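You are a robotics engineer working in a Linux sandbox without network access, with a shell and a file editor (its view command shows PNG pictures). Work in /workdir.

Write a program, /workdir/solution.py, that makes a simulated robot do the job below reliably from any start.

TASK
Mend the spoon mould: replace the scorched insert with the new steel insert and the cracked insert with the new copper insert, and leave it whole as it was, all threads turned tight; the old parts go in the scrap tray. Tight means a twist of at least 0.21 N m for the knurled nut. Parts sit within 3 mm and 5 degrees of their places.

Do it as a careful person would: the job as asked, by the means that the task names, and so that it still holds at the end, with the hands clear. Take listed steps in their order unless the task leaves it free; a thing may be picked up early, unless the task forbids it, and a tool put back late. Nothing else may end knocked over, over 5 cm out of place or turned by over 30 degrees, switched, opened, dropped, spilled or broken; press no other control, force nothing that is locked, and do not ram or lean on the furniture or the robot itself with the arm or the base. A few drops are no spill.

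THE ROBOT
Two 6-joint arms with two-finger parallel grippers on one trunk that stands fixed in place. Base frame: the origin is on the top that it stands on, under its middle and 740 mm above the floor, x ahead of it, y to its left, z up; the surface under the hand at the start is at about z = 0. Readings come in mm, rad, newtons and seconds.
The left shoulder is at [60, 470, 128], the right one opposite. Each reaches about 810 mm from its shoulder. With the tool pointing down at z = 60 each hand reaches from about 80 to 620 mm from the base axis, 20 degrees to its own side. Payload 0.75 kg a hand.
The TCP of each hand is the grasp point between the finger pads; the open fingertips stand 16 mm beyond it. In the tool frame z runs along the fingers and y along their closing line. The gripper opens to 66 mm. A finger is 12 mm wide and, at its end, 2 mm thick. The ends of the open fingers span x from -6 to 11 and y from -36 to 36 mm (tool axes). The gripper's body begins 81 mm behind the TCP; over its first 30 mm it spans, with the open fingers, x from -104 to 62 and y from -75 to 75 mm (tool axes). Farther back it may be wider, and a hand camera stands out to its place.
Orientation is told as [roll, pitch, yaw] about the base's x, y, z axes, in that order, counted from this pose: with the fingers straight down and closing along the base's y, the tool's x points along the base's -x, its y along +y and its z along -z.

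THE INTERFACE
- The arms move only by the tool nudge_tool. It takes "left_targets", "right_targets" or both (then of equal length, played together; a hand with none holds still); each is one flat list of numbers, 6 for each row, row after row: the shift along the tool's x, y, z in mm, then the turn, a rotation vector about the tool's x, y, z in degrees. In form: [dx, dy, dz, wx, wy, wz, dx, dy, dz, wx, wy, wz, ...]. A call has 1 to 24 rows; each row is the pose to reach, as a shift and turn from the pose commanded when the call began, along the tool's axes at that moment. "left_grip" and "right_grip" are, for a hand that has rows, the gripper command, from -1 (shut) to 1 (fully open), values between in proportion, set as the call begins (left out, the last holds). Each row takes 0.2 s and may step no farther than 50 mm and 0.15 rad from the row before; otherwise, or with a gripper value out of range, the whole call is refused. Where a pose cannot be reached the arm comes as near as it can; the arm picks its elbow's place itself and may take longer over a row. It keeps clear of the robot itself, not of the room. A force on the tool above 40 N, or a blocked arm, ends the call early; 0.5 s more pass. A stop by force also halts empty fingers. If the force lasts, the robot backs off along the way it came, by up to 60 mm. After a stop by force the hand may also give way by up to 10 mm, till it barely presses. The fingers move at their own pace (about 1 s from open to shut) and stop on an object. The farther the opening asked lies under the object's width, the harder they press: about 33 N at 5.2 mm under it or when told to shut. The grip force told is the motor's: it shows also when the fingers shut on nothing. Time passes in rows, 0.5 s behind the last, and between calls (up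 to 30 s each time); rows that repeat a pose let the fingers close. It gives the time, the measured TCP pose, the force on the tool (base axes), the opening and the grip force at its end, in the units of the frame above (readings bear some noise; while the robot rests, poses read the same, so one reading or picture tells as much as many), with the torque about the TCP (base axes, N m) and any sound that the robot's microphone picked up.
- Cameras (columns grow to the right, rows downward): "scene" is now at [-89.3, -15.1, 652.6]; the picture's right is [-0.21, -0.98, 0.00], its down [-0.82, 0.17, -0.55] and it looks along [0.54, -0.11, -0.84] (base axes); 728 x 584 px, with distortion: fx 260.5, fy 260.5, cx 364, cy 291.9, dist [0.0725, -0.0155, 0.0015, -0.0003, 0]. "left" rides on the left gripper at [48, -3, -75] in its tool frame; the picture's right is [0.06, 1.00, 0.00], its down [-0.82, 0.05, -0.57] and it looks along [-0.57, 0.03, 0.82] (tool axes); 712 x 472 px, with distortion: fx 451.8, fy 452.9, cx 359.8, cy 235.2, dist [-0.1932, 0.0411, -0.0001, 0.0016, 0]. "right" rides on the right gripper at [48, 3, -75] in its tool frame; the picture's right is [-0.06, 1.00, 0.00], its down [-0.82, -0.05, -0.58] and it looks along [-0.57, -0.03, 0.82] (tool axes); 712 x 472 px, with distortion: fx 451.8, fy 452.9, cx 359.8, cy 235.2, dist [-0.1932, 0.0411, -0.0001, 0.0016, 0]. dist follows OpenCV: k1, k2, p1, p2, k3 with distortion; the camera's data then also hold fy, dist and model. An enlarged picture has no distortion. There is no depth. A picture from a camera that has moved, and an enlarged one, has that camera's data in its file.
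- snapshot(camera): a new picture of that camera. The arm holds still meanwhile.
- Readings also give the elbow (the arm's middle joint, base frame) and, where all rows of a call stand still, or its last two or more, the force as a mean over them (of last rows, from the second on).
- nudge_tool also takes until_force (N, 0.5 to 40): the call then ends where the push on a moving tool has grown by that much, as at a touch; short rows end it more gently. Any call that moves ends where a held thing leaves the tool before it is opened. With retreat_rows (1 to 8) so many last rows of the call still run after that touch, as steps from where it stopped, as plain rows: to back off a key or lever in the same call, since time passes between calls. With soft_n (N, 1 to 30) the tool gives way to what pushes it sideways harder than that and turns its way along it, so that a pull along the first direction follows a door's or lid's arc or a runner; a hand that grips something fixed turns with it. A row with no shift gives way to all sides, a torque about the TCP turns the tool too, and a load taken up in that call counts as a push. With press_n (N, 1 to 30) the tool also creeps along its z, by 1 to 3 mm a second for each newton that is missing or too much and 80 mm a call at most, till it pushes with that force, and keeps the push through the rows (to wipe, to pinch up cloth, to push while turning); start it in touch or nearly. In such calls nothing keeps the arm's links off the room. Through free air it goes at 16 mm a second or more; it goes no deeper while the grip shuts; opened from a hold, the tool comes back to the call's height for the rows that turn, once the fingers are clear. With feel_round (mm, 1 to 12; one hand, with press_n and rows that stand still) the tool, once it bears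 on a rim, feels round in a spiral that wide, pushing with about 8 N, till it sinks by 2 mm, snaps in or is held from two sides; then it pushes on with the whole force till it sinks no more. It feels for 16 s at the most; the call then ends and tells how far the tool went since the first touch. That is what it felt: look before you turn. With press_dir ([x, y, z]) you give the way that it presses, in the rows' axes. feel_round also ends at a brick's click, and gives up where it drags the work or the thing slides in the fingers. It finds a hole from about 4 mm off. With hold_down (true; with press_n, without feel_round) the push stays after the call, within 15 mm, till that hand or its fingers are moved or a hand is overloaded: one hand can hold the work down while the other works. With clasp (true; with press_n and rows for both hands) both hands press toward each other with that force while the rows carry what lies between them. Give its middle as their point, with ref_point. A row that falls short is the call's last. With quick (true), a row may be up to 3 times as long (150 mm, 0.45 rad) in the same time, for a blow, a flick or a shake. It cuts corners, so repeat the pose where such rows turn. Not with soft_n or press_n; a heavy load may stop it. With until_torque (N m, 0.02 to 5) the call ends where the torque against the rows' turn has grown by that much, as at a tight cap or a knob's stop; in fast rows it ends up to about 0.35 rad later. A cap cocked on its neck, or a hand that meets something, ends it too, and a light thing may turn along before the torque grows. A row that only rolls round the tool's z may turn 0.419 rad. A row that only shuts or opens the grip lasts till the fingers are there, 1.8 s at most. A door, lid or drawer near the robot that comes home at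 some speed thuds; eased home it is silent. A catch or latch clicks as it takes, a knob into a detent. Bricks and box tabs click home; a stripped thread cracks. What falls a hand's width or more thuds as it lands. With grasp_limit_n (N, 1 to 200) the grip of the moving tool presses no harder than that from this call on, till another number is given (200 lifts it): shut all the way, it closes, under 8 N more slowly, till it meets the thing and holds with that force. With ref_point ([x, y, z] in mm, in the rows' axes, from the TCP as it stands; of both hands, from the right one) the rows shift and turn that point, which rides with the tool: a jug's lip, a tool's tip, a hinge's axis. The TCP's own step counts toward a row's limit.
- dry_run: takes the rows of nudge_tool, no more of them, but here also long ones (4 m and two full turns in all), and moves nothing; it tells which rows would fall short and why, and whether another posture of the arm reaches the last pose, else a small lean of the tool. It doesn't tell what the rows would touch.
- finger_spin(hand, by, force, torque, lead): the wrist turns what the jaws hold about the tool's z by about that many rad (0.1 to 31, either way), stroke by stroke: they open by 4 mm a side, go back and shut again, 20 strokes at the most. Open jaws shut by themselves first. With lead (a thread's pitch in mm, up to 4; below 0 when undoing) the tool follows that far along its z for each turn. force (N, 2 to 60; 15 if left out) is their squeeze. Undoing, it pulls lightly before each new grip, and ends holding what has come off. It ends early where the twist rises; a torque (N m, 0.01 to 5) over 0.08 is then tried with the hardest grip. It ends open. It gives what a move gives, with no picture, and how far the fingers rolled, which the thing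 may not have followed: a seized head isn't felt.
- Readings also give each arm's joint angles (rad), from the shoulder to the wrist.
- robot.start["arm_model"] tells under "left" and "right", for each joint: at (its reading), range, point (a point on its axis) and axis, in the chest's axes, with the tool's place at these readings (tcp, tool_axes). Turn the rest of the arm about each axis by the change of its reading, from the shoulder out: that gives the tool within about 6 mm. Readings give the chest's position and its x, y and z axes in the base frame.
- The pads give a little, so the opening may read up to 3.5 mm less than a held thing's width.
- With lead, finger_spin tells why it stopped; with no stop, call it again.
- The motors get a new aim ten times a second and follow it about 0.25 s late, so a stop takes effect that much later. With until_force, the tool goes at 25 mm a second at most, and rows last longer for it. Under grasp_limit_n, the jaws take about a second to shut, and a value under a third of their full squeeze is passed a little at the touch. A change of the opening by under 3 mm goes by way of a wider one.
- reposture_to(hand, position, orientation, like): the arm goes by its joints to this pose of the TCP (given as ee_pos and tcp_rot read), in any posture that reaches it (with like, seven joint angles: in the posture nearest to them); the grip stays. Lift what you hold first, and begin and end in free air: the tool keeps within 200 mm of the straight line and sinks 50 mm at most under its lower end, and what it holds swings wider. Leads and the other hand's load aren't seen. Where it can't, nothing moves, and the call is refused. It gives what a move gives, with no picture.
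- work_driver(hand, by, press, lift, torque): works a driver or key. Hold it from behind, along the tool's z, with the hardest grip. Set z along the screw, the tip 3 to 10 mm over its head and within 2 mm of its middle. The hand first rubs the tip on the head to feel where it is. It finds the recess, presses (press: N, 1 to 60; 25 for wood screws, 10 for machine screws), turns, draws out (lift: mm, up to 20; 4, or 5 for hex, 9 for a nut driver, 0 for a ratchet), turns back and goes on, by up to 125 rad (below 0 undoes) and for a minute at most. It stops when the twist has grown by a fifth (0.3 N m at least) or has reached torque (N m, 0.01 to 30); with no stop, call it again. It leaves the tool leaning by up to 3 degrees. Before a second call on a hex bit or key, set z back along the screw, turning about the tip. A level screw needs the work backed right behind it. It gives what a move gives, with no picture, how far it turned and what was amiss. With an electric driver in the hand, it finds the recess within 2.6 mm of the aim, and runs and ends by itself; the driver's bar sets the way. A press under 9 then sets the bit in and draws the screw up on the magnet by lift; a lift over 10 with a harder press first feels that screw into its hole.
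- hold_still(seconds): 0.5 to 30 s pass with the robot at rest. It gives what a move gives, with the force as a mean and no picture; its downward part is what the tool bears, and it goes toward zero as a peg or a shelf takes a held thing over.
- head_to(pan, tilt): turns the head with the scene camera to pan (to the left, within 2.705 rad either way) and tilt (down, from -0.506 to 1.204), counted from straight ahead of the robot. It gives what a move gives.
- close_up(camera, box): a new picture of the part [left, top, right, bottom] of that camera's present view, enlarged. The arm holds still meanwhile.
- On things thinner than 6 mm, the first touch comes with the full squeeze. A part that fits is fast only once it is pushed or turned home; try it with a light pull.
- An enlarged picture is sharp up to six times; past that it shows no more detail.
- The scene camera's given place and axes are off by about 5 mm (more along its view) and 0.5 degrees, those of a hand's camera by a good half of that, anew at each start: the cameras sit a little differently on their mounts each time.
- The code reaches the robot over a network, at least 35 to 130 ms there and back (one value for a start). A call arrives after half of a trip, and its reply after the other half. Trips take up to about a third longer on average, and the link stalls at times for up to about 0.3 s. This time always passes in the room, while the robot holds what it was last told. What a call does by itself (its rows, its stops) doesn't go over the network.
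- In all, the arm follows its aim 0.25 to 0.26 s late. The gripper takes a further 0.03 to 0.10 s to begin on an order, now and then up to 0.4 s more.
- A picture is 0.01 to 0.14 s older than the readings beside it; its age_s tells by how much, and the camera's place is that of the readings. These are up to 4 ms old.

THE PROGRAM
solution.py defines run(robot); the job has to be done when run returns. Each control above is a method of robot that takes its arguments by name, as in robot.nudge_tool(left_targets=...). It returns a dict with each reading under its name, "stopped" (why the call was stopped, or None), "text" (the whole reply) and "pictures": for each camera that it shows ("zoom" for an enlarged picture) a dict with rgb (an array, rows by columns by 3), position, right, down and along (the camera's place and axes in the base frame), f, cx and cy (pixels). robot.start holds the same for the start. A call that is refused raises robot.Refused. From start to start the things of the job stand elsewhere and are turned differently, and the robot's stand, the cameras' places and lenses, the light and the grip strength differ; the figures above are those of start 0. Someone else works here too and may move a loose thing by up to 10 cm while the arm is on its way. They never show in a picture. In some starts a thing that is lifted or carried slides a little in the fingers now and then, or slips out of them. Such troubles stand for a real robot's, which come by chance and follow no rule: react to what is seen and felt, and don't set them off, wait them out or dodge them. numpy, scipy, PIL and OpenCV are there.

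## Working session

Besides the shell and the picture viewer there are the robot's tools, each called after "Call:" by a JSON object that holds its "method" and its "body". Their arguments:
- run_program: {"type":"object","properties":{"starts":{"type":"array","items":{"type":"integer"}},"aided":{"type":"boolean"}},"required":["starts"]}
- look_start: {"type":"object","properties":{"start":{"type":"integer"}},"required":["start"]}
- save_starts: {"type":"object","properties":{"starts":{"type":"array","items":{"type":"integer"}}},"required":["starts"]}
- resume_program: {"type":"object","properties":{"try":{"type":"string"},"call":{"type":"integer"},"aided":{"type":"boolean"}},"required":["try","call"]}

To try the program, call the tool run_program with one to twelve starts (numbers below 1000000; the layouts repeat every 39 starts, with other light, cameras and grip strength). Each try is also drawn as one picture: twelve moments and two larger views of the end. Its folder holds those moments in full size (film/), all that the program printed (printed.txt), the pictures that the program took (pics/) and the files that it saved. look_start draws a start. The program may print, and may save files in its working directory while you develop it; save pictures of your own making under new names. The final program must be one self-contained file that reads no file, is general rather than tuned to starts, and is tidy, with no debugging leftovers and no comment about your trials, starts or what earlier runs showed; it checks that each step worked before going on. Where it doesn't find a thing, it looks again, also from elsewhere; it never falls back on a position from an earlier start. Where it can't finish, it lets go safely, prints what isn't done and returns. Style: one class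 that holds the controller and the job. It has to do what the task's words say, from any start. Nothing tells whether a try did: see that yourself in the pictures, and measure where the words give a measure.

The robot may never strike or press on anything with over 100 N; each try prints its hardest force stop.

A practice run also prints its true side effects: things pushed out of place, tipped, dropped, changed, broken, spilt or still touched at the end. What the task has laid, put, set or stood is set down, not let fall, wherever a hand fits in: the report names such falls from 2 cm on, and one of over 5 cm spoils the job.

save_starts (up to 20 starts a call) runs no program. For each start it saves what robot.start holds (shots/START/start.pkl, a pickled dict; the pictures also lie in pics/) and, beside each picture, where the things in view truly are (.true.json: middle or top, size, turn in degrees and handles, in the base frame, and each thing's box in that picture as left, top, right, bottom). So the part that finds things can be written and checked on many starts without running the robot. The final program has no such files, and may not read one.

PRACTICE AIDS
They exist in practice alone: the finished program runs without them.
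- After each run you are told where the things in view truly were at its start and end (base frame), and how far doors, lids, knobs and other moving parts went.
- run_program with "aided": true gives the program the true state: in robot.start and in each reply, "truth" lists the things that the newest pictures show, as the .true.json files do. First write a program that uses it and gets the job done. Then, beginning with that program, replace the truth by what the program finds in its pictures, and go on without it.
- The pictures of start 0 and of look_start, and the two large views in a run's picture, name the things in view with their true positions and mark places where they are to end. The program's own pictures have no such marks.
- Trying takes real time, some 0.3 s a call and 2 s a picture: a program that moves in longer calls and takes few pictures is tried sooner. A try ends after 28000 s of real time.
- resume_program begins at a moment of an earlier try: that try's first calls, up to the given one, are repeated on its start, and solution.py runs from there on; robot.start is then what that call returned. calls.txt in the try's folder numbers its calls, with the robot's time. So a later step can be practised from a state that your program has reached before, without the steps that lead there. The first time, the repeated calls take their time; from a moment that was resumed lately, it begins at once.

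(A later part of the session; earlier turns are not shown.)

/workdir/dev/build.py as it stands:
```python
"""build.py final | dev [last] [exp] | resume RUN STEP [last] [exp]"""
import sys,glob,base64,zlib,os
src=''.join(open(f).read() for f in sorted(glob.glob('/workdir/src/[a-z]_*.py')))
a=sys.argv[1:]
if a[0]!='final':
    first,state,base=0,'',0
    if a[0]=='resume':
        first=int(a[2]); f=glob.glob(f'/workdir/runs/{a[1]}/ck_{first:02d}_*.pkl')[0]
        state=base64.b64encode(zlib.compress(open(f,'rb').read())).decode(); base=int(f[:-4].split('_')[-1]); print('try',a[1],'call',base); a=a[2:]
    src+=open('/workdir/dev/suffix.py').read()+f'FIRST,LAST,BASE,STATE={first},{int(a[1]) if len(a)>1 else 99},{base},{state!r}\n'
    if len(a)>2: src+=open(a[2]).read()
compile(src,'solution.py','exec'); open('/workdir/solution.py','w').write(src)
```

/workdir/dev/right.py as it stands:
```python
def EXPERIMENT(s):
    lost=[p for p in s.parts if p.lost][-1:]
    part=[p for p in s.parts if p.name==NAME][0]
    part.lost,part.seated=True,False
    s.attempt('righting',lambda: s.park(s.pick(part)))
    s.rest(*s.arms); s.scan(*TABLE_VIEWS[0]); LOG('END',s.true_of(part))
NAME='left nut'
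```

```bash
cd /workdir; cat src/a_vision.py
```

```text
"""Mends the spoon mould: opens it, changes both inserts and closes it again.

Lengths are in mm and poses are 4 x 4 matrices in the base frame. Things are found by fitting
wire models of them to the edges in the camera pictures. The mould is the reference: each look
at it corrects where the cameras and hands are taken to be.
"""
from types import SimpleNamespace

import cv2
import numpy as np
from scipy.spatial.transform import Rotation

IDENTITY = np.eye(4)
DIRECTIONS = 12


# ---------------------------------------------------------------- poses

def pose(position=(0, 0, 0), rotation=IDENTITY[:3, :3]):
    result = np.eye(4)
    result[:3, :3], result[:3, 3] = rotation, position
    return result


def shift(x=0, y=0, z=0):
    return pose((x, y, z))


def turn(axis, degrees):
    return pose(rotation=Rotation.from_euler(axis, degrees, degrees=True).as_matrix())


def inverse(place):
    return pose(-place[:3, :3].T @ place[:3, 3], place[:3, :3].T)


def moved(place, points):
    return np.asarray(points, float) @ place[:3, :3].T + place[:3, 3]


def twists(vectors):
    """Poses from rows of shift and rotation vector."""
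    result = np.tile(IDENTITY, (len(vectors), 1, 1))
    result[:, :3, :3] = Rotation.from_rotvec(vectors[:, 3:]).as_matrix()
    result[:, :3, 3] = vectors[:, :3]
    return result


def rotation_vector(place):
    return Rotation.from_matrix(place[:3, :3]).as_rotvec()


def difference(goal, place):
    """Shift and rotation vector from a pose to a goal, in the axes that both are given in."""
    return np.r_[goal[:3, 3] - place[:3, 3], rotation_vector(goal @ inverse(place))]


def yaw_of(place):
    return np.degrees(np.arctan2(place[1, 0], place[0, 0]))


def tilt_of(place):
    return np.degrees(np.arccos(np.clip(place[2, 2], -1, 1)))


def level(place, z):
    """The same place and heading, lying flat at height z."""
    return shift(place[0, 3], place[1, 3], z) @ turn("z", yaw_of(place))


# ---------------------------------------------------------------- wire models

def polyline(corners, z, closed=True):
    points = [(x, y, z) for x, y in corners]
    return list(zip(points, points[1:] + points[:1] if closed else points[1:]))


def rectangle(length, width, x=0):
    return [(x + i * length / 2, j * width / 2) for i, j in ((-1, -1), (1, -1), (1, 1), (-1, 1))]


def circle(radius, x=0, sides=24):
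    angles = np.arange(sides) * 2 * np.pi / sides
    return list(zip(x + radius * np.cos(angles), radius * np.sin(angles)))


def prism(corners, low, high):
    uprights = [((x, y, low), (x, y, high)) for x, y in corners]
    return polyline(corners, low) + polyline(corners, high) + uprights


def model(lines, boxes=(), posts=()):
    """Points and directions along the edges of a thing, and the solids that it is made of.

    Boxes are (length, width, low, high, x, y). Posts are upright cylinders, given as
    (radius, low, high, x), whose outline counts as an edge.
    """
    points, steps = [], []
    for start, end in np.array(lines, float):
        count = max(1, round(np.linalg.norm(end - start) / 1.2))
        points.append(start + np.outer((np.arange(count) + 0.5) / count, end - start))
        steps.append(np.tile((end - start) / count, (count, 1)))
    return SimpleNamespace(points=np.vstack(points), steps=np.vstack(steps), boxes=boxes, posts=posts)


def bolster_model():
    lines = prism(rectangle(250, 90), 0, 21) + prism(rectangle(180, 63), 21, 29)
    for side in (-1, 1):
        lines += polyline(rectangle(73.6, 44, 43 * side), 29)
        lines += polyline(circle(4, 102 * side, 12), 21) + polyline(circle(3, 102 * side, 12), 79.5)
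    return model(lines, boxes=[(250, 90, 0, 21, 0, 0), (180, 63, 21, 29, 0, 0)],
                 posts=[(4, 21, 78.5, -102), (4, 21, 78.5, 102)])


def insert_model():
    """The spoon's bowl lies toward +x."""
    angles = np.radians(np.linspace(-147.4, 147.4, 30))
    cavity = [*zip(5.3 + 20.5 * np.cos(angles), 13 * np.sin(angles)), (-26, 4.5), (-26, -4.5)]
    lines = prism(rectangle(72, 42), 0, 7) + prism(rectangle(64, 34), 7, 23) + polyline(cavity, 23)
    return model(lines, boxes=[(72, 42, 0, 7, 0, 0), (64, 34, 7, 23, 0, 0)])


def bar_lines():
    """What the frame and the plate have in common: a bar with a hole for each stud."""
    holes = [polyline(circle(4.75, x, 16), z) for x in (-102, 102) for z in (0, 16)]
    return sum(holes, prism(rectangle(240, 56), 0, 16))


def frame_model():
    lines, boxes = bar_lines(), [(20.3, 56, 0, 16, 0, 0)]
    for side in (-1, 1):
        lines += prism(rectangle(65.7, 36.1, 43 * side), 0, 16)
        boxes += [(44.15, 56, 0, 16, 97.925 * side, 0), (240, 9.95, 0, 16, 0, 23.025 * side)]
    return model(lines, boxes)


def plate_model():
    lines = bar_lines()
    for radius, z in ((21, 16), (21, 19.7), (11, 19.7), (11, 25), (6, 25)):
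        lines += polyline(circle(radius, sides=36), z)
    return model(lines, [(240, 56, 0, 16, 0, 0)], posts=[(21, 16, 19.7, 0), (11, 19.7, 25, 0)])


def nut_model():
    lines = []
    for radius, z in ((4.3, 0), (9, 0), (9, 5), (14.7, 5), (14.7, 17), (4.3, 17)):
        lines += polyline(circle(radius, sides=36 if radius > 5 else 16), z)
    return model(lines, posts=[(9, 0, 5, 0), (14.7, 5, 17, 0)])


def tray_model():
    lines, boxes = [], []
    for side in (-1, 1):
        for inset, z in ((0, 30), (3, 30), (0, 0)):
            x, y = side * (65 - inset), side * (85 - inset)
            lines += [((x, -73, z), (x, 73, z)), ((-53, y, z), (53, y, z))]
        boxes += [(3, 170, 0, 30, 63.5 * side, 0), (130, 3, 0, 30, 0, 83.5 * side)]
    return model(lines, boxes + [(130, 170, 0, 4, 0, 0)])


def fingers_model():
    """Edges of the wide open fingers that the hand camera sees, in the tool frame."""
    lines = []
    for side in (-1, 1):
        lines += [((7.7, 33.15 * side, 16.15), (-0.7, 33.0 * side, 16.25)),
                  ((-1.8, 33.1 * side, 15.0), (-19.1, 37.0 * side, -45)),
                  ((8.6, 35.9 * side, 15.3), (17.2, 51.5 * side, -25))]
    return model(lines)


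BOLSTER, INSERT, FRAME, PLATE = bolster_model(), insert_model(), frame_model(), plate_model()
NUT, TRAY, FINGERS = nut_model(), tray_model(), fingers_model()
BOARD = model(polyline(rectangle(620, 190), 6))
GRIPPER = SimpleNamespace(boxes=[(56, 110, -40, 16, 0, 0), (76, 120, -250, -40, 0, 0)], posts=[])


def hides(shape, points, eye):
    """Which points the solids of a shape hide from the eye, all in the shape's frame."""
    skin = 0.15
    rays = eye - points
    rays[np.abs(rays) < 1e-9] = 1e-9
    hidden = np.zeros(len(points), bool)
    for length, width, low, high, x, y in shape.boxes:
        near = ([x - length / 2 + skin, y - width / 2 + skin, low + skin] - points) / rays
        far = ([x + length / 2 - skin, y + width / 2 - skin, high - skin] - points) / rays
        hidden |= (np.maximum(np.minimum(near, far).max(1), 1e-4)
                   < np.minimum(np.maximum(near, far).min(1), 1))
    for radius, low, high, x in shape.posts:
        offset = points[:, :2] - [x, 0]
        a, b = (rays[:, :2] ** 2).sum(1), (offset * rays[:, :2]).sum(1)
        root = np.sqrt(np.maximum(b * b - a * ((offset ** 2).sum(1) - (radius - skin) ** 2), 0))
        near, far = (low + skin - points[:, 2]) / rays[:, 2], (high - skin - points[:, 2]) / rays[:, 2]
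        enter = np.maximum((-b - root) / a, np.minimum(near, far))
        leave = np.minimum((root - b) / a, np.maximum(near, far))
        hidden |= np.maximum(enter, 1e-4) < np.minimum(leave, 1)
    return hidden


def visible_edges(pieces, eye, screens=()):
    """Edge points and directions of placed shapes that neither they nor the screens hide."""
    points, steps = [], []
    for shape, place in pieces:
        points.append(moved(place, shape.points))
        steps.append(shape.steps @ place[:3, :3].T)
        for radius, low, high, x in shape.posts:
            toward = moved(inverse(place), eye)[:2] - [x, 0]
            spread = np.arccos(min(1, radius / np.linalg.norm(toward)))
            for angle in np.arctan2(toward[1], toward[0]) + np.array([-spread, spread]):
                side = [(x + radius * np.cos(angle), radius * np.sin(angle), z)
                        for z in np.arange(low + 0.5, high)]
                points.append(moved(place, side))
                steps.append(np.tile(place[:3, 2], (len(side), 1)))
    points, steps = np.vstack(points), np.vstack(steps)
    for shape, place in [*pieces, *screens]:
        seen = ~hides(shape, moved(inverse(place), points), moved(inverse(place), eye))
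        points, steps = points[seen], steps[seen]
    return points, steps


# ---------------------------------------------------------------- pictures

def make_view(picture):
    axes = np.array([picture["right"], picture["down"], picture["along"]]).T
    height, width = picture["rgb"].shape[:2]
    return SimpleNamespace(
        rgb=picture["rgb"], width=width, height=height, masked=np.zeros((height, width), bool),
        focal=np.array([picture["f"], picture.get("fy", picture["f"])]),
        centre=np.array([picture["cx"], picture["cy"]]),
        lens=np.array(picture.get("dist", np.zeros(5)), float),
        pose=pose(picture["position"], Rotation.from_matrix(axes).as_matrix()))


def project(view, points):
    """Pixels of points given in the camera's frame."""
    depth = np.maximum(points[..., 2], 1.0)
    x, y = points[..., 0] / depth, points[..., 1] / depth
    k1, k2, p1, p2, k3 = view.lens
    r2 = np.minimum(x * x + y * y, 2.5)
    gain = 1 + r2 * (k1 + r2 * (k2 + r2 * k3))
    return np.stack([x * gain + 2 * p1 * x * y + p2 * (r2 + 2 * x * x),
                     y * gain + p1 * (r2 + 2 * y * y) + 2 * p2 * x * y], -1) * view.focal + view.centre


def pixels_of(view, points):
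    return project(view, moved(inverse(view.pose), points))


def on_plane(view, pixels, z):
    """Where pixels of a picture lie on the level plane at height z."""
    rays = cv2.undistortPoints(((pixels - view.centre) / view.focal)[None], np.eye(3), view.lens)
    rays = np.c_[rays.reshape(-1, 2), np.ones(len(pixels))] @ view.pose[:3, :3].T
    return view.pose[:2, 3] + rays[:, :2] * (z - view.pose[2, 3]) / np.minimum(rays[:, 2:], -1e-3)


def mask_fingers(view, mount, opening):
    outline = np.array([(-23.8, 6.4, -45), (-12.6, 3.3, -14.4), (-1.4, 0.1, 16.2), (8.5, 0.1, 16.2),
                        (8.5, 2.2, 16.2), (12.6, 11, -4.4), (16.8, 19.9, -25)])
    mask = np.zeros(view.masked.shape, np.uint8)
    for side in (-1, 1):
        pixels = project(view, moved(inverse(mount), (outline + [0, opening / 2, 0]) * [1, side, 1]))
        border = view.width / 2 + side * (view.width / 2 + 50)
        corners = np.vstack([pixels, (border, pixels[-1, 1] - 15), (border, view.height + 50)])
        cv2.fillPoly(mask, [np.round(corners).astype(np.int32)], 1)
    view.masked = cv2.dilate(mask, np.ones((7, 7), np.uint8)) > 0


def find_edges(view, known=False):
    """Adds the picture's edge points and, by direction, a map of the one nearest to each pixel.

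    Edges at the pixels that are marked as known are left out.
    """
    image = cv2.GaussianBlur(255 * (view.rgb.astype(np.float32) / 255) ** 0.7, (0, 0), 1.0)
    gx, gy = cv2.Scharr(image, cv2.CV_32F, 1, 0) / 32, cv2.Scharr(image, cv2.CV_32F, 0, 1) / 32
    xx, xy, yy = (gx * gx).sum(2), (gx * gy).sum(2), (gy * gy).sum(2)
    slope = np.sqrt(((xx + yy) / 2 + np.hypot((xx - yy) / 2, xy)) / 3)
    xx, xy, yy = (cv2.GaussianBlur(part, (0, 0), 1.0) for part in (xx, xy, yy))
    angle = 0.5 * np.arctan2(2 * xy, xx - yy)
    nx, ny = np.cos(angle), np.sin(angle)
    rows, columns = np.indices(slope.shape, np.float32)
    behind, ahead = (cv2.remap(slope, columns + side * nx, rows + side * ny, cv2.INTER_LINEAR,
                               borderMode=cv2.BORDER_REPLICATE) for side in (-1, 1))
    floor = max(1.1, 3 * np.median(slope))
    ridge = (slope > floor) & (slope >= ahead) & (slope > behind) & ~(view.masked | known)
    _, labels, stats, _ = cv2.connectedComponentsWithStats(ridge.astype(np.uint8))
    ridge &= stats[labels, cv2.CC_STAT_AREA] >= 6
    rows, columns = np.nonzero(ridge)
    peak = 0.5 * (behind - ahead)[ridge] / ((behind + ahead - 2 * slope)[ridge] - 1e-6)
    view.normals = np.c_[nx[ridge], ny[ridge]]
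    view.edges = np.c_[columns, rows] + peak[:, None] * view.normals
    view.strength = np.sqrt(np.minimum(slope[ridge] / (4 * floor), 1))
    view.nearest = np.zeros((DIRECTIONS, *slope.shape), np.int32)
    for index in range(DIRECTIONS):
        off = (angle[ridge] - index * np.pi / DIRECTIONS + np.pi / 2) % np.pi - np.pi / 2
        chosen = np.flatnonzero(np.abs(off) < np.radians(18))
        if len(chosen):
            seeds = np.ones(slope.shape, np.uint8)
            seeds[rows[chosen], columns[chosen]] = 0
            _, labels = cv2.distanceTransformWithLabels(seeds, cv2.DIST_L2, 5,
                                                        labelType=cv2.DIST_LABEL_PIXEL)
            view.nearest[index] = chosen[np.clip(labels - 1, 0, len(chosen) - 1)]
    return view


def colour_mask(view, colour):
    hue, saturation, value = cv2.split(cv2.cvtColor(cv2.blur(view.rgb, (3, 3)), cv2.COLOR_RGB2HSV))
    if colour == "black":
        return value < 0.7 * np.median(value)
    if colour == "grey":
        return saturation < 85
    low, high, least = {"blue": (96, 124, 65), "green": (55, 92, 55), "red": (-10, 8, 120),
                        "copper": (4, 19, 50), "brown": (5, 26, 65)}[colour]
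    return ((hue.astype(int) - low) % 180 <= high - low) & (saturation > least) & (value > 25)


def pixel_index(view, points):
    """Rows and columns of the pixels at which points are seen."""
    pixels = np.clip(pixels_of(view, points), 0, [view.width - 1, view.height - 1])
    return tuple(pixels.round().astype(int).T[::-1])


def colour_share(view, colour, shape, place):
    """How much of the middle of a placed shape has the colour."""
    low, high = shape.points.min(0), shape.points.max(0)
    grid = low + (high - low) * np.mgrid[0.12:0.88:19j, 0.12:0.88:9j, 0.1:0.95:4j].reshape(3, -1).T
    grid = grid[hides(shape, grid, moved(inverse(place), view.pose[:3, 3]))]
    return colour_mask(view, colour)[pixel_index(view, moved(place, grid))].mean()


# ---------------------------------------------------------------- fitting models to pictures

def direction_index(vectors):
    angles = np.arctan2(vectors[..., 1], vectors[..., 0])
    return np.round(angles * DIRECTIONS / np.pi).astype(int) % DIRECTIONS


def thin_out(view, points, steps, count, margin):
    """At most about so many of the edge points, spread evenly over the picture."""
    pixels = project(view, points)
    lengths = np.linalg.norm(project(view, points + steps) - pixels, axis=1)
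    inside = (pixels > -margin) & (pixels < np.array([view.width, view.height]) + margin)
    run = np.cumsum(lengths * (inside.all(1) & (points[:, 2] > 20)))
    keep = np.diff(np.floor(np.r_[0, run] / max(2, run.max(initial=0) / count))) > 0
    return points[keep], steps[keep]


def match(view, motions, points, steps):
    """Pairs the edge points, after each of the motions, with like edges of the picture."""
    rotations = motions[:, :3, :3].transpose(0, 2, 1)
    points = points @ rotations + motions[:, None, :3, 3]
    pixels = project(view, points)
    along = project(view, points + 0.2 * steps @ rotations) - pixels
    along /= np.linalg.norm(along, axis=-1, keepdims=True) + 1e-12
    across = np.stack([-along[..., 1], along[..., 0]], -1)
    columns = np.clip(np.round(pixels[..., 0]).astype(int), 0, view.width - 1)
    rows = np.clip(np.round(pixels[..., 1]).astype(int), 0, view.height - 1)
    seen = ((columns > 2) & (columns < view.width - 3) & (rows > 2) & (rows < view.height - 3)
            & ~view.masked[rows, columns])
    partner = view.nearest[direction_index(across), rows, columns]
    offset = view.edges[partner] - pixels
    miss = (offset * across).sum(-1)
    distance2 = miss ** 2 + np.maximum(np.abs((offset * along).sum(-1)) - 1, 0) ** 2
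    return SimpleNamespace(points=points, pixels=pixels, across=across, miss=miss, seen=seen,
                           distance2=distance2, weight=view.strength[partner] * seen)


def fit(view, pieces, pivot, spread, screens=(), tries=2000):
    """The motion that best lays placed shapes onto the picture's edges, and its score (0 to 1).

    The motion is expected to be of the size of spread: three shifts along, and three turns in
    degrees about, the axes of the pivot. Screens are placed shapes that may hide the pieces.
    """
    to_camera = inverse(view.pose)
    axes = to_camera @ pivot
    spread = np.r_[spread[:3], np.radians(spread[3:])]

    def motions(guesses):
        return axes @ twists(guesses * spread) @ inverse(axes)

    def edges(guess, count, margin):
        motion = view.pose @ motions(guess[None])[0] @ to_camera
        points, steps = visible_edges([(shape, motion @ place) for shape, place in pieces],
                                      view.pose[:3, 3], screens)
        back = to_camera @ inverse(motion)
        return thin_out(view, moved(back, points), steps @ back[:3, :3].T, count, margin)

    def agreement(pairs, width):
        seen = pairs.seen.sum(1)
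        total = (pairs.weight * np.exp(-pairs.distance2 / (2 * width ** 2))).sum(1)
        return total / np.maximum(seen, max(20, 0.7 * np.median(seen)))

    def improve(guesses, points, steps, widths):
        for width in widths:
            pairs = match(view, motions(guesses), points, steps)
            slopes = np.stack([((project(view, pairs.points + 0.01 * axis) - pairs.pixels)
                                * pairs.across).sum(-1) * 100 for axis in axes[:3, :3].T], -1)
            levers = (pairs.points - axes[:3, 3]) @ axes[:3, :3] - (guesses * spread)[:, None, :3]
            jacobian = np.concatenate([slopes, np.cross(levers, slopes)], -1) * spread
            weight = pairs.weight / (width + pairs.distance2 / width) ** 2 * min(1, 80 / len(points))
            weighted = (jacobian * weight[..., None]).transpose(0, 2, 1)
            pull = weighted @ pairs.miss[..., None] - guesses[..., None]
            guesses = guesses + np.linalg.solve(weighted @ jacobian + np.eye(6), pull)[..., 0]
        scores = agreement(pairs, 1.3)
        best = np.argmax(scores - 0.002 * (guesses ** 2).sum(1))
        return guesses[best], scores[best]

    points, steps = edges(np.zeros(6), 320, 40)
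    if len(points) < 20 or not len(view.edges):
        return IDENTITY, 0.0
    guesses = np.random.default_rng(0).normal(size=(tries, 6))
    guesses[0] = 0
    rough = np.concatenate([agreement(match(view, motions(batch), points[::2], steps[::2]), 5)
                            for batch in np.array_split(guesses, 1 + tries // 1000)])
    guesses = guesses[np.r_[0, np.argsort(-rough)[:min(30, tries // 20)]]]
    guess, _ = improve(guesses, points, steps, (6, 5, 4, 3, 3, 2.5, 2, 2, 1.5, 1.5, 1.2, 1.2))
    points, steps = edges(guess, 1200, 40)
    if len(points) < 20:
        return IDENTITY, 0.0
    guess, score = improve(guess[None], points, steps, (2, 1.5, 1.2, 1, 1, 0.8, 0.8, 0.8))
    return view.pose @ motions(guess[None])[0] @ to_camera, score


def refine(view, shape, place, pivot, spreads, screens=(), tries=2000):
    """The fitted pose of one shape and its score; later spreads are tried while the fit is poor."""
    results = []
    for spread in spreads:
        spread = (*spread[:5], 0) if shape is NUT else spread
        motion, score = fit(view, [(shape, place)], pivot, spread, screens, tries)
        results.append((motion @ place, score))
        if score > 0.55:
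            break
    return max(results, key=score_of)


def evidence(view, points, steps):
    """The share of these edges that a picture shows, and that in the direction where it is least."""
    points, steps = moved(inverse(view.pose), points), steps @ view.pose[:3, :3]
    pairs = match(view, IDENTITY[None], *thin_out(view, points, steps, 2000, 0))
    found = (pairs.weight * np.exp(-pairs.distance2 / 3.4))[0]
    weights = (pairs.across[0] @ np.array(circle(1)).T) ** 4 * pairs.seen.T
    return found.sum() / max(20, pairs.seen.sum()), (found @ weights / (weights.sum(0) + 1)).min()


def score_of(result):
    return result[1]


def merit_of(result):
    return result[2]


def without(view, things):
    """A copy of the view that lacks the edges of these things, each a list of placed shapes."""
    known = np.zeros(view.masked.shape, np.uint8)
    for pieces in things:
        motion, score = fit(view, pieces, pieces[0][1], (2, 2, 1, 0.5, 0.5, 1), tries=400)
        if score > 0.4:
            pieces = [(shape, motion @ place) for shape, place in pieces]
            known[pixel_index(view, visible_edges(pieces, view.pose[:3, 3])[0])] = 1
    return find_edges(SimpleNamespace(**vars(view)), cv2.dilate(known, np.ones((5, 5), np.uint8)) > 0)


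# ---------------------------------------------------------------- searching pictures

def edge_plane(view, z, colour, cell, border, barred=()):
    """The picture's edges that border on a colour, laid onto the level plane at height z.

    For each direction there is a map of how close the plane's cells are to such an edge.
    """
    near = cv2.dilate(colour_mask(view, colour).astype(np.uint8), np.ones((7, 7), np.uint8))
    chosen = near[tuple(np.clip(view.edges.astype(int), 0, None).T[::-1])] > 0
    spots = on_plane(view, view.edges, z)
    along = on_plane(view, view.edges + view.normals[:, ::-1] * [1, -1], z) - spots
    chosen &= (spots > [-100, -620]).all(1) & (spots < [620, 520]).all(1)
    for block in barred:
        chosen &= gap(spots, block) > 0
    if not chosen.any():
        return None
    spots, directions = spots[chosen], direction_index(along[chosen])
    origin = spots.min(0) - border
    cells = np.round((spots - origin) / cell).astype(int)
    maps = []
    for index in range(DIRECTIONS):
        seeds = np.ones(cells.max(0) + int(border / cell), np.uint8)
        seeds[tuple(cells[(directions - index + 1) % DIRECTIONS <= 2].T)] = 0
        maps.append(np.exp(-np.minimum(cv2.distanceTransform(seeds, cv2.DIST_L2, 3), 9) ** 2 / 3))
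    return SimpleNamespace(spots=spots, origin=origin, cell=cell, maps=maps)


def slide(plane, points, steps, corner, extent):
    """How many points of an outline lie on edges, for each place of it within a rectangle."""
    starts = np.round((points[:, :2] + corner - plane.origin) / plane.cell).astype(int)
    total = np.zeros((extent / plane.cell).astype(int) + 1, np.float32)
    for (i, j), index in zip(starts, direction_index(steps)):
        total += plane.maps[index][i:i + total.shape[0], j:j + total.shape[1]]
    return total


def peak_of(scores):
    return np.array(np.unravel_index(np.argmax(scores), scores.shape))


def sweep(view, shape, top, floor, colour, count):
    """Rough poses, best first, of a shape that lies flat near the height floor.

    Its edges at the height top are slid and turned over the picture.
    """
    on_top = np.abs(shape.points[:, 2] - top) < 0.1
    every = max(1, on_top.sum() // 70)
    points, steps = shape.points[on_top][::every], shape.steps[on_top][::every]
    radius = np.linalg.norm(points[:, :2], axis=1).max()
    cell = max(1.5, radius / 50)
    plane = edge_plane(view, floor + top, colour, cell, radius + 4 * cell)
    if plane is None:
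        return []
    corner, best, best_yaw = plane.spots.min(0), 0, 0
    for yaw in np.arange(0, 360 if shape is INSERT else 180, np.degrees(2 * cell / radius)):
        rotation = turn("z", yaw)
        total = slide(plane, moved(rotation, points), moved(rotation, steps), corner,
                      np.ptp(plane.spots, axis=0))
        best, best_yaw = np.maximum(best, total), np.where(total > best, yaw, best_yaw)
    found = []
    while len(found) < count and best.max() > 0.3 * len(points):
        i, j = peak = peak_of(best)
        found.append(shift(*(corner + peak * cell), floor) @ turn("z", best_yaw[i, j]))
        cv2.circle(best, (int(j), int(i)), int(20 / cell), 0, -1)
    return found


def sweep_tumbled(view, shape, stances, colour, barred, count):
    """Rough poses, best first, of a shape that lies in one of the stances, with any heading.

    Only their direction from the camera is found, not their distance.
    """
    eye, height, tile = view.pose[:3, 3], 35, 120
    middle = (shape.points.min(0) + shape.points.max(0)) / 2
    radius = np.linalg.norm(shape.points - middle, axis=1).max()
    cell = np.clip(radius / 18, 1.5, 3.5)
    plane = edge_plane(view, height, colour, cell, 2 * radius + 2 * tile, barred)
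    if plane is None:
        return []
    coarse = SimpleNamespace(**{**vars(shape), "points": shape.points[::3], "steps": 3 * shape.steps[::3]})
    turns = [turn("z", yaw) @ stance @ shift(*-middle) for stance in stances
             for yaw in np.arange(0, 360, np.degrees(2.5 * cell / radius))]
    corners, crowds = np.unique(plane.spots // tile * tile, axis=0, return_counts=True)
    found = []
    for corner in corners[np.argsort(-crowds)[:min(12, (crowds > 30).sum())]]:
        centre = np.r_[corner + tile / 2, height]
        slant = (centre - eye) / (centre - eye)[2]
        for place in turns:
            points, steps = visible_edges([(coarse, place)], eye - centre)
            points = points - points[:, 2:] * (points + centre - eye) / (points + centre - eye)[:, 2:]
            steps = steps - steps[:, 2:] * slant
            keep = np.diff(np.r_[0, np.cumsum(np.linalg.norm(steps, axis=1))] // (radius / 6)) > 0
            points, steps = points[keep], steps[keep]
            lengthwise = np.abs(steps @ np.linalg.eigh(steps.T @ steps)[1][:, 2]) > 0.9 * np.linalg.norm(steps, axis=1)
            shares = [slide(plane, points[some], steps[some], corner, np.full(2, tile)) / max(1, some.sum())
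                      for some in (lengthwise, ~lengthwise)]
            merit = (np.sqrt(shares[0] * shares[1]) - 0.4) * len(points) ** 0.5
            found.append((shift(*(corner + peak_of(merit) * cell), height) @ place, merit.max()))
    chosen = []
    for place, _ in sorted(found, key=score_of, reverse=True)[:40 * count]:
        if all(np.linalg.norm(difference(place, other) / [20, 20, 20, 0.5, 0.5, 0.5]) > 1 for other in chosen):
            chosen.append(place)
    return chosen[:count]
```

```bash
cd /workdir; sed -i "s/^NAME=.*/NAME='sprue plate'/" dev/right.py; python dev/build.py resume 029_start57 21 99 dev/right.py; grep -n "DROP\|MOVED" runs/029_start57/log.txt | cut -c1-200
```

```text
try 029_start57 call 228
49:  32    47 p21 MOVED steel insert [128.0, 65.0, 11.0] -153.0 -> [118.0, 141.0, 11.0] -153.0 tilt 0
79:  60   102 p31 DROP steel insert [ -21.  -140.3  102.8] [  6.9  -5.4 -32.1] over 0 of 28
84:  68   114 p32 MOVED steel insert [118.0, 141.0, 11.0] -153.0 -> [181.0, -57.0, 16.0] -91.0 tilt 162
195: 221   402 p54 DROP sprue plate [ 66.9 -53.8 110.2] [ 0.1  1.   3. ] over 8 of 18
199: 229   413 p55 MOVED sprue plate [294.0, -78.0, 63.0] -99.0 -> [224.0, -135.0, 45.0] -97.0 tilt 2
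```

View /workdir/runs/029_start57/pics/088_zoom.png

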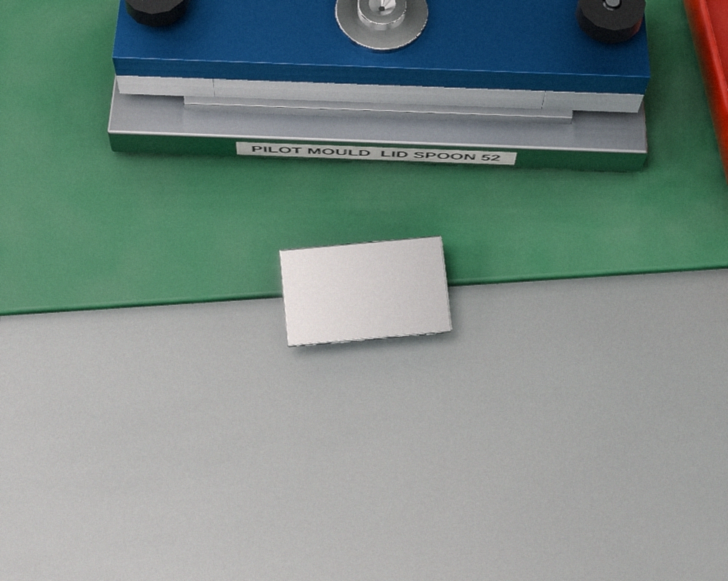

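```bash
cd /workdir; ls runs/029_start57/pics | tail -8; ls runs/029_start57/film | tail -3
```

```text
319_zoom.json
319_zoom.png
320_zoom.json
320_zoom.png
321_zoom.json
321_zoom.png
322_zoom.json
322_zoom.png
09_309s.png
10_385s.png
11_456s.png
```

Call:
{"method": "resume_program", "body": {"try": "029_start57", "call": 228, "aided": true}}

```text
start 57: the program ran to its end; ended at 604 s after 94 calls; force stops 0; side effects: none; picture: runs/030_start57/film.png
truly, at the start (base frame, mm): mould bolster middle [294.0, -78.0, 45.0], turned -99.0 degrees; steel insert middle [128.0, 65.0, 11.0], turned -153.0 degrees; copper insert middle [329.0, 216.0, 17.0], turned 178.0 degrees; retainer frame middle [294.0, -78.0, 43.0], turned -99.0 degrees; sprue plate middle [294.0, -78.0, 63.0], turned -99.0 degrees; knurled nut middle [309.0, 23.0, 75.0], turned -99.0 degrees; knurled nut middle [278.0, -179.0, 75.0], turned -99.0 degrees; mould scrap top [273.0, -299.0, 10.0], turned -92.0 degrees; service board middle [282.0, -65.0, 3.0], turned -92.0 degrees; blue t-shirt middle [331.0, -651.0, 22.0], its own corners (two of the hem, then the upper outer ends) [[490.0, -760.0, 40.0], [221.0, -751.0, 34.0], [174.0, -628.0, 20.0], [469.0, -605.0, 36.0]], the middle of its top edge [296.0, -526.0, 44.0], 23% lying open; laundry basket middle [335.0, -650.0, 25.0], turned -90.0 degrees; scrap tray middle [273.0, -299.0, 21.0], turned -92.0 degrees; mould leaflet middle [555.0, -146.0, 133.0], turned -80.0 degrees; red spoon case middle [367.0, 400.0, 10.0], turned 178.0 degrees
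truly, at the end (base frame, mm): mould bolster middle [294.0, -78.0, 45.0], turned -99.0 degrees; steel insert middle [180.0, -57.0, 16.0], turned -92.0 degrees; copper insert middle [329.0, 216.0, 17.0], turned 178.0 degrees; retainer frame middle [294.0, -78.0, 43.0], turned -98.0 degrees; sprue plate middle [125.0, -232.0, 13.0], turned -90.0 degrees; knurled nut middle [228.0, 73.0, 15.0], turned -64.0 degrees; knurled nut middle [150.0, 79.0, 9.0], turned 6.0 degrees; scorched insert middle [300.0, -36.0, 39.0], turned -99.0 degrees; cracked insert middle [287.0, -121.0, 39.0], turned -99.0 degrees; mould scrap top [272.0, -299.0, 10.0], turned -91.0 degrees; red spoon case middle [367.0, 400.0, 10.0], turned 178.0 degrees; scrap tray middle [272.0, -299.0, 21.0], turned -91.0 degrees; blue t-shirt middle [331.0, -651.0, 22.0], its own corners (two of the hem, then the upper outer ends) [[490.0, -760.0, 40.0], [221.0, -751.0, 34.0], [174.0, -628.0, 20.0], [469.0, -605.0, 36.0]], the middle of its top edge [296.0, -526.0, 44.0], 23% lying open; yellow spoon case middle [488.0, 360.0, 10.0], turned -174.0 degrees; laundry basket middle [335.0, -650.0, 25.0], turned -90.0 degrees; green spoon case middle [627.0, 460.0, 10.0], turned 172.0 degrees
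calls 94 clock 603.5 real 769
```

```bash
cd /workdir; cat runs/030_start57/printed.txt; grep -v "settle\|recognise" runs/030_start57/log.txt | cut -c1-220
```

```text
calls 94 clock 603.5 real 769
   0   413 p0 ===== 21 righting real 511
   4   413 p4  SEARCH sprue plate True pics 4 cpu 27 [ 67.1 -60.6  25.7] [ 0.7 -1.8  2. ] t2 TRUE [ 67.2 -60.2  22. ] yaw 2 tilt 2
   4   413 p4  DRAG sprue plate [ 67.1 -60.6  25.7] [ 0.7 -1.8  2. ] TRUE [ 67.2 -60.2  22. ] yaw 2 tilt 2
   5   444 p4  travel right [ 200.  -131.7  129.7] miss [-0.9  0.  -0.7]
   6   444 p5  observe sprue plate 0.92 [ 67.4 -60.6  27.3] [ 0.2 -2.3  2. ] TRUE [ 67.2 -60.2  22. ] yaw 2 tilt 2
  13   452 p5  feel False plan [ -2.8  -5.6  -8.5 -11.3 -14.1 -16.9] got [ -2.9  -6.1  -9.5 -12.  -12.1 -12.2] F [  6   6   4   8  16  20]
  17   461 p5  travel right [ 300. -440.  220.] miss [ 1.6  0.9  1. ]
  18   461 p6 MOVED sprue plate [224.0, -135.0, 45.0] -97.0 -> [221.0, -156.0, 45.0] -96.0 tilt 2
  21   461 p9  SEARCH sprue plate True pics 4 cpu 24 [ 88.3 -60.8  27.9] [ 0.7 -2.   2.5] t2 TRUE [ 88.5 -59.9  22. ] yaw 3 tilt 2
  21   461 p9  DRAG sprue plate [ 88.3 -60.8  27.9] [ 0.7 -2.   2.5] TRUE [ 88.5 -59.9  22. ] yaw 3 tilt 2
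  22   489 p9  travel right [ 196.9 -152.7  131.9] miss [ 0.6 -1.2  2.3]
  23   489 p10  observe sprue plate 0.91 [ 88.9 -60.   28. ] [ 0.2 -2.5  2.4] TRUE [ 88.5 -59.9  22. ] yaw 3 tilt 2
  29   496 p10  feel False plan [ -3.  -6.  -9. -12. -15.] got [ -3.7  -6.5  -9.3 -11.6 -12.1] F [  7   6   6   5  16]
  33   505 p10  travel right [ 300. -440.  220.] miss [-0.8 -0.1 -2.6]
  34   505 p11 MOVED sprue plate [221.0, -156.0, 45.0] -96.0 -> [219.0, -180.0, 46.0] -95.0 tilt 3
  37   505 p14  SEARCH sprue plate True pics 4 cpu 23 [112.4 -58.9  27. ] [-0.8 -2.1  3.3] t2 TRUE [112.5 -58.1  22. ] yaw 4 tilt 3
  37   505 p14  TAKE sprue plate right makeshift 56 lean 8 air 4.4 tilt 2 [ 27.5   0.   19.2] [180. -10. 180.]
  38   534 p14  travel right [ 212.  -195.3  115. ] miss [ 1.   1.3 -0.3]
  39   534 p15  observe sprue plate 0.89 [112.2 -58.5  28.7] [-0.3 -3.1  3.3] TRUE [112.5 -58.1  22. ] yaw 4 tilt 3
  41   536 p16  observe sprue plate 0.93 [112.  -58.5  28.2] [ 0.  -3.1  3.3] TRUE [112.5 -58.1  22. ] yaw 4 tilt 3
  53   548 p16  feel True plan [  5.6  11.2  16.8  22.4  28. ] got [  4.5  10.7  15.2  20.8  26.7] F [-15 -14 -15 -15 -15]
  53   548 p16  lift True 7 58.63989323425792 [-0.6 -1.  29.6] sag [  2.3 -23.4  -7.7  -4.9  -2.7   8. ]
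  54   548 p17  grip ['0.90'] [30.5 -0.1  3.3] [  -0.1    9.6 -179.9] w 55.8 at [112.7 -59.1  57.8] [ 0.3 -3.   3.2] TRUE [112.6 -59.1  51. ] yaw 3 tilt 3
  54   548 p17  PUT sprue plate right [ 100.  -180.1    1.3] tilt 1 lean 9
  55   552 p17  travel right [ 107.3 -206.6   44.2] miss [-0.1  1.7 -0.4]
  56   552 p18  grip ['0.94'] [30.5 -0.1  3.3] [   0.     9.7 -179.9] w 55.8 at [ 132.7 -169.2   20.6] [ 0.2 -0.6 22.8] TRUE [ 134.1 -169.1   19. ] yaw 23 tilt 0
  62   558 p18  feel False plan [ -3.   -5.9  -8.9 -11.8 -14.8] got [ -3.3  -6.4  -9.6 -10.1 -10.3] F [  1   2   2  10  20]
  66   562 p19  observe sprue plate 0.94 [ 130.  -169.4   -5.5] [ 0.  -0.3 22.9] TRUE [ 131.1 -169.6   -6. ] yaw 23 tilt 0
  66   562 p19  TAKE sprue plate right proper tilt 0 [-3.   0.  19.5] [ 180.    0.    0.]
  68   572 p19  travel right [ 104.  -192.2   80.1] miss [ 0.2  0.4  0.2]
  69   572 p20  observe sprue plate 0.89 [ 130.4 -169.2   -4.6] [-0.4 -0.3 22.9] TRUE [ 131.1 -169.6   -6. ] yaw 23 tilt 0
  71   574 p21  observe sprue plate 0.89 [ 130.3 -169.2   -4.6] [-0.4 -0.2 22.9] TRUE [ 131.1 -169.6   -6. ] yaw 23 tilt 0
  79   583 p21  feel True plan [  5.2  10.4  15.6] got [  3.9   9.5  13.5] F [-15 -16 -15]
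  79   583 p21  lift True 5 19.95232870150864 [-0.5 -2.  16.6] sag [ -0.4 -24.4  -4.1   1.8  -2.5  -1.6]
  79   583 p21  PUT sprue plate right [ 120. -230.    0.] tilt 0 lean 0
  80   588 p21  travel right [ 120.1 -226.7   44.9] miss [ 0.8  1.2 -0.5]
  81   588 p22  grip ['0.87'] [-0.4 -0.1  0.9] [ 0.3 -0.   0.1] w 55.8 at [ 178.2 -143.5   19. ] [ 0.2  0.3  7.8] TRUE [ 179.7 -143.7   17. ] yaw 8 tilt 1
  87   593 p22  feel False plan [ -2.7  -5.4  -8.1 -10.8 -13.6] got [-2.8 -5.6 -7.9 -9.5 -9.6] F [  2   1   2  12  26]
  91   597 p23  observe sprue plate 0.88 [ 177.2 -142.9   -5.3] [-0.3 -0.3  8.3] TRUE [ 178.5 -142.8   -6. ] yaw 9 tilt 0
  93   604 p23  travel right [ 300. -440.  220.] miss [-0.   0.4  1. ]
  94   604 p24 END TRUE [ 178.5 -142.8   -6. ] yaw 9 tilt 0
  94   604 p24 PRINT calls 94 clock 603.5 real 769
```

View /workdir/runs/030_start57/film.png

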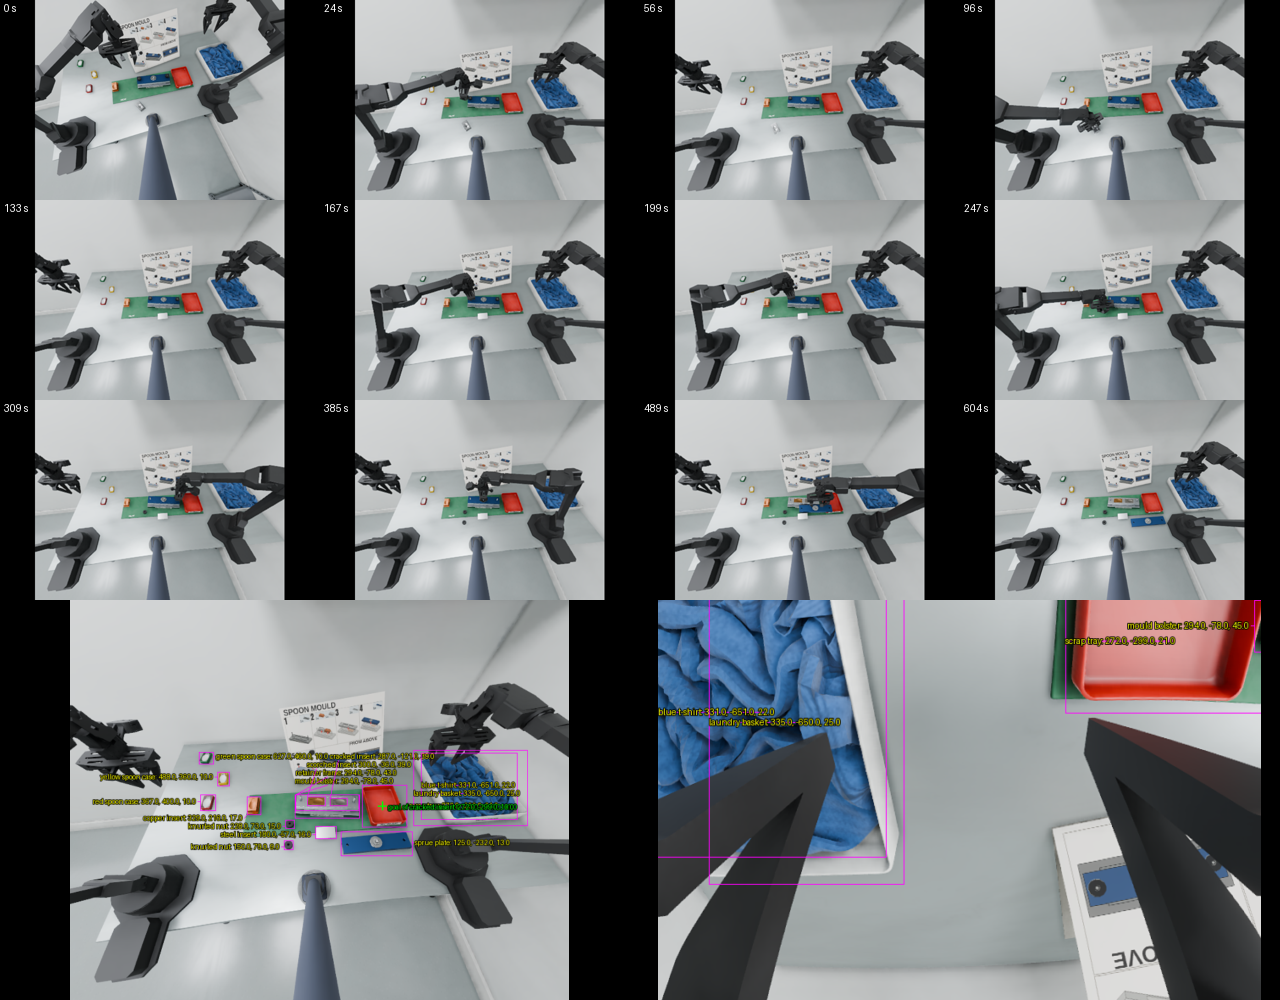

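```bash
cd /workdir; cat runs/025_*/printed.txt runs/029_*/printed.txt | grep "^While" | sed 's/^While [^:]*: //' | sed -E 's/(left|right) (nut|arm|hand)/X \2/; s/(steel|copper|scorched|cracked) insert/insert/' | sort | uniq -c | sort -rn; cat dev/sub.py; grep -l Warning runs/029_*/printed.txt runs/030_*/printed.txt
```

```text
     33 dropped on purpose.
      9 the X hand has met something.
      6 the mould is not where it was.
      6 the fingers can't get at the insert.
      5 the insert is not where it was.
      5 the fingers can't get at the sprue plate.
      3 the retainer frame met something where it was to lie.
      3 the X nut is not tight.
      3 the X arm was stopped in row 1 (right hand): the force on the tool passed its limit at 40 N (the readings are from after the stop); the commanded pose is now the measured one.
      2 the retainer frame is not where it was.
      2 the X arm was stopped in row 6 (right hand): the force on the tool passed its limit at 40 N (the readings are from after the stop); the commanded pose is now the measured one.
      2 the X arm was stopped in row 5 (right hand): the force on the tool passed its limit at 40 N (the readings are from after the stop); the commanded pose is now the measured one.
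      2 the X arm was stopped in row 1 (right hand): the held thing left the tool; the commanded pose is now the measured one.
      1 the retainer frame does not go into its seat.
      1 the retainer frame can't be set upright.
      1 the insert is stuck.
      1 the fingers did not close on the insert.
      1 the X nut is not where it was.
      1 the X arm was stopped in row 8 (right hand): the held thing left the tool; the commanded pose is now the measured one.
      1 the X arm was stopped in row 7 (right hand): the held thing left the tool; the commanded pose is now the measured one.
      1 the X arm was stopped in row 7 (right hand): the force on the tool passed its limit at 40 N (the readings are from after the stop); the commanded pose is now the measured one.
      1 the X arm was stopped in row 3 (right hand): the force on the tool passed its limit at 40 N (the readings are from after the stop); the commanded pose is now the measured one.
      1 the X arm was stopped in row 24 (right hand): the held thing left the tool; the commanded pose is now the measured one.
      1 the X arm was stopped in row 19 (right hand): the held thing left the tool; the commanded pose is now the measured one.
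      1 the X arm was stopped in row 10 (left hand): the held thing left the tool; the commanded pose is now the measured one.
      1 the X arm was stopped in row 1 (right hand): the force on the tool passed its limit at 45 N (the readings are from after the stop); the commanded pose is now the measured one.
      1 the X arm was stopped in row 1 (left hand): the held thing left the tool; the commanded pose is now the measured one.
def sub(f,a,b,n=1):
    s=open(f).read(); assert s.count(a)>=1,(f,a); assert n==0 or s.count(a)==n,(f,a,s.count(a)); open(f,'w').write(s.replace(a,b))
A,B,C,D,E=['/workdir/src/'+x for x in('a_vision.py','b_arm.py','c_parts.py','d_control.py','e_job.py')]
S='/workdir/dev/suffix.py'
runs/029_start39/printed.txt
runs/029_start40/printed.txt
runs/029_start41/printed.txt
runs/029_start42/printed.txt
runs/029_start44/printed.txt
runs/029_start46/printed.txt
runs/029_start48/printed.txt
runs/029_start49/printed.txt
runs/029_start52/printed.txt
runs/029_start54/printed.txt
runs/029_start57/printed.txt
runs/029_start58/printed.txt
```

```bash
cd /workdir; grep -H "has met something\|not tight\|mould is not where" runs/025_*/printed.txt runs/029_*/printed.txt | cut -c1-170; grep -h " twist" runs/029_*/log.txt | cut -c1-330 | head -50
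```

```text
runs/025_start13/printed.txt:While taking off the retainer frame: the right hand has met something.
runs/025_start13/printed.txt:While taking off the retainer frame: the right hand has met something.
runs/025_start13/printed.txt:While taking off the retainer frame: the right hand has met something.
runs/025_start13/printed.txt:While taking off the retainer frame: the right hand has met something.
runs/025_start13/printed.txt:While taking off the retainer frame: the right hand has met something.
runs/025_start15/printed.txt:While fitting the copper insert: the mould is not where it was.
runs/025_start15/printed.txt:While fitting the copper insert: the mould is not where it was.
runs/025_start15/printed.txt:While fitting the copper insert: the mould is not where it was.
runs/025_start15/printed.txt:While fitting the copper insert: the mould is not where it was.
runs/025_start15/printed.txt:While fitting the copper insert: the mould is not where it was.
runs/025_start15/printed.txt:While fitting the copper insert: the mould is not where it was.
runs/025_start8/printed.txt:While tightening the left nut: the left nut is not tight.
runs/029_start41/printed.txt:While tightening the right nut: the right nut is not tight.
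runs/029_start46/printed.txt:While scrapping the cracked insert: the left hand has met something.
runs/029_start46/printed.txt:While tightening the left nut: the left nut is not tight.
runs/029_start54/printed.txt:While fitting the copper insert: the right hand has met something.
runs/029_start54/printed.txt:While fitting the copper insert: the right hand has met something.
runs/029_start54/printed.txt:While fitting the copper insert: the right hand has met something.
 796  1073 p158  twist [0.33]
 847  1136 p161  twist [0.16, 0.21, 0.24, 0.27, 0.26, 0.28, 0.3, 0.3, 0.32, 0.34, 0.27, 0.36, 0.35, 0.37, 0.38, 0.37, 0.43, 0.43, 0.45, 0.42, 0.44, 0.44, 0.44, 0.5, 0.53, 0.61]
 884  1179 p164  twist [0.08, 0.35, 0.19, 0.15, 0.21, 0.36, 0.42, 0.53, 0.55, 0.55, 0.55, 0.53, 0.56, 0.45, 0.66]
1091  1429 p239  twist [0.22, 0.37]
1137  1486 p242  twist [0.2, 0.23, 0.24, 0.26, 0.25, 0.31, 0.36, 0.41, 0.36, 0.35, 0.36, 0.43, 0.36, 0.42, 0.42, 0.41, 0.48, 0.46, 0.56, 0.64]
1165  1524 p245  twist [0.4, 0.11]
1217  1579 p253  twist [0.33, 0.34, 0.37, 0.37, 0.37, 0.43, 0.42, 0.47, 0.54, 0.59, 0.56, 0.59, 0.69]
 930  1314 p203  twist [0.24, 0.37]
 983  1380 p206  twist [0.26, 0.24, 0.14, 0.23, 0.24, 0.3, 0.31, 0.29, 0.31, 0.29, 0.31, 0.37, 0.31, 0.39, 0.38, 0.42, 0.37, 0.38, 0.4, 0.4, 0.42, 0.49, 0.47, 0.52, 0.51, 0.58, 0.58, 0.66]
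1009  1416 p209  twist [0.28, 0.41, 0.57, 0.62]
1124  1541 p252  twist [0.37]
1156  1591 p255  twist [0.33, 0.05]
1206  1650 p263  twist [0.23, 0.31, 0.36, 0.35, 0.36, 0.41, 0.41, 0.42, 0.41, 0.45, 0.47, 0.46, 0.51, 0.49, 0.55, 0.54, 0.59, 0.65]
1236  1691 p266  twist [0.65]
1260  1607 p250  twist [0.27, 0.29, 0.31]
1313  1667 p253  twist [0.25, 0.25, 0.25, 0.26, 0.28, 0.29, 0.26, 0.26, 0.32, 0.31, 0.33, 0.38, 0.36, 0.35, 0.36, 0.35, 0.43, 0.44, 0.46, 0.46, 0.51, 0.5, 0.53, 0.53, 0.51, 0.41, 0.35, 0.29]
1348  1711 p256  twist [0.3, 0.27, 0.43, 0.5, 0.48, 0.53, 0.51, 0.33, 0.74]
 856  1095 p154  twist [0.23, 0.13, 0.31]
 910  1161 p157  twist [0.19, 0.2, 0.23, 0.23, 0.22, 0.28, 0.3, 0.28, 0.3, 0.26, 0.33, 0.33, 0.31, 0.35, 0.35, 0.37, 0.39, 0.37, 0.41, 0.45, 0.46, 0.43, 0.51, 0.5, 0.52, 0.62]
 935  1195 p160  twist [0.26, 0.15, 0.36, 0.49, 0.66]
1146  1469 p257  twist [0.48]
1193  1528 p260  twist [0.23, 0.28, 0.26, 0.27, 0.26, 0.32, 0.35, 0.36, 0.36, 0.32, 0.34, 0.37, 0.43, 0.45, 0.41, 0.39, 0.42, 0.45, 0.47, 0.52, 0.55, 0.49, 0.52, 0.62]
1213  1558 p263  twist [0.63]
1066  1417 p206  twist [0.29, 0.33]
1121  1483 p209  twist [0.24, 0.12, 0.22, 0.19, 0.23, 0.21, 0.22, 0.25, 0.29, 0.29, 0.3, 0.27, 0.3, 0.32, 0.26, 0.31, 0.33, 0.35, 0.38, 0.34, 0.4, 0.38, 0.41, 0.43, 0.44, 0.43, 0.46, 0.48, 0.5, 0.61]
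1148  1522 p212  twist [0.6]
```

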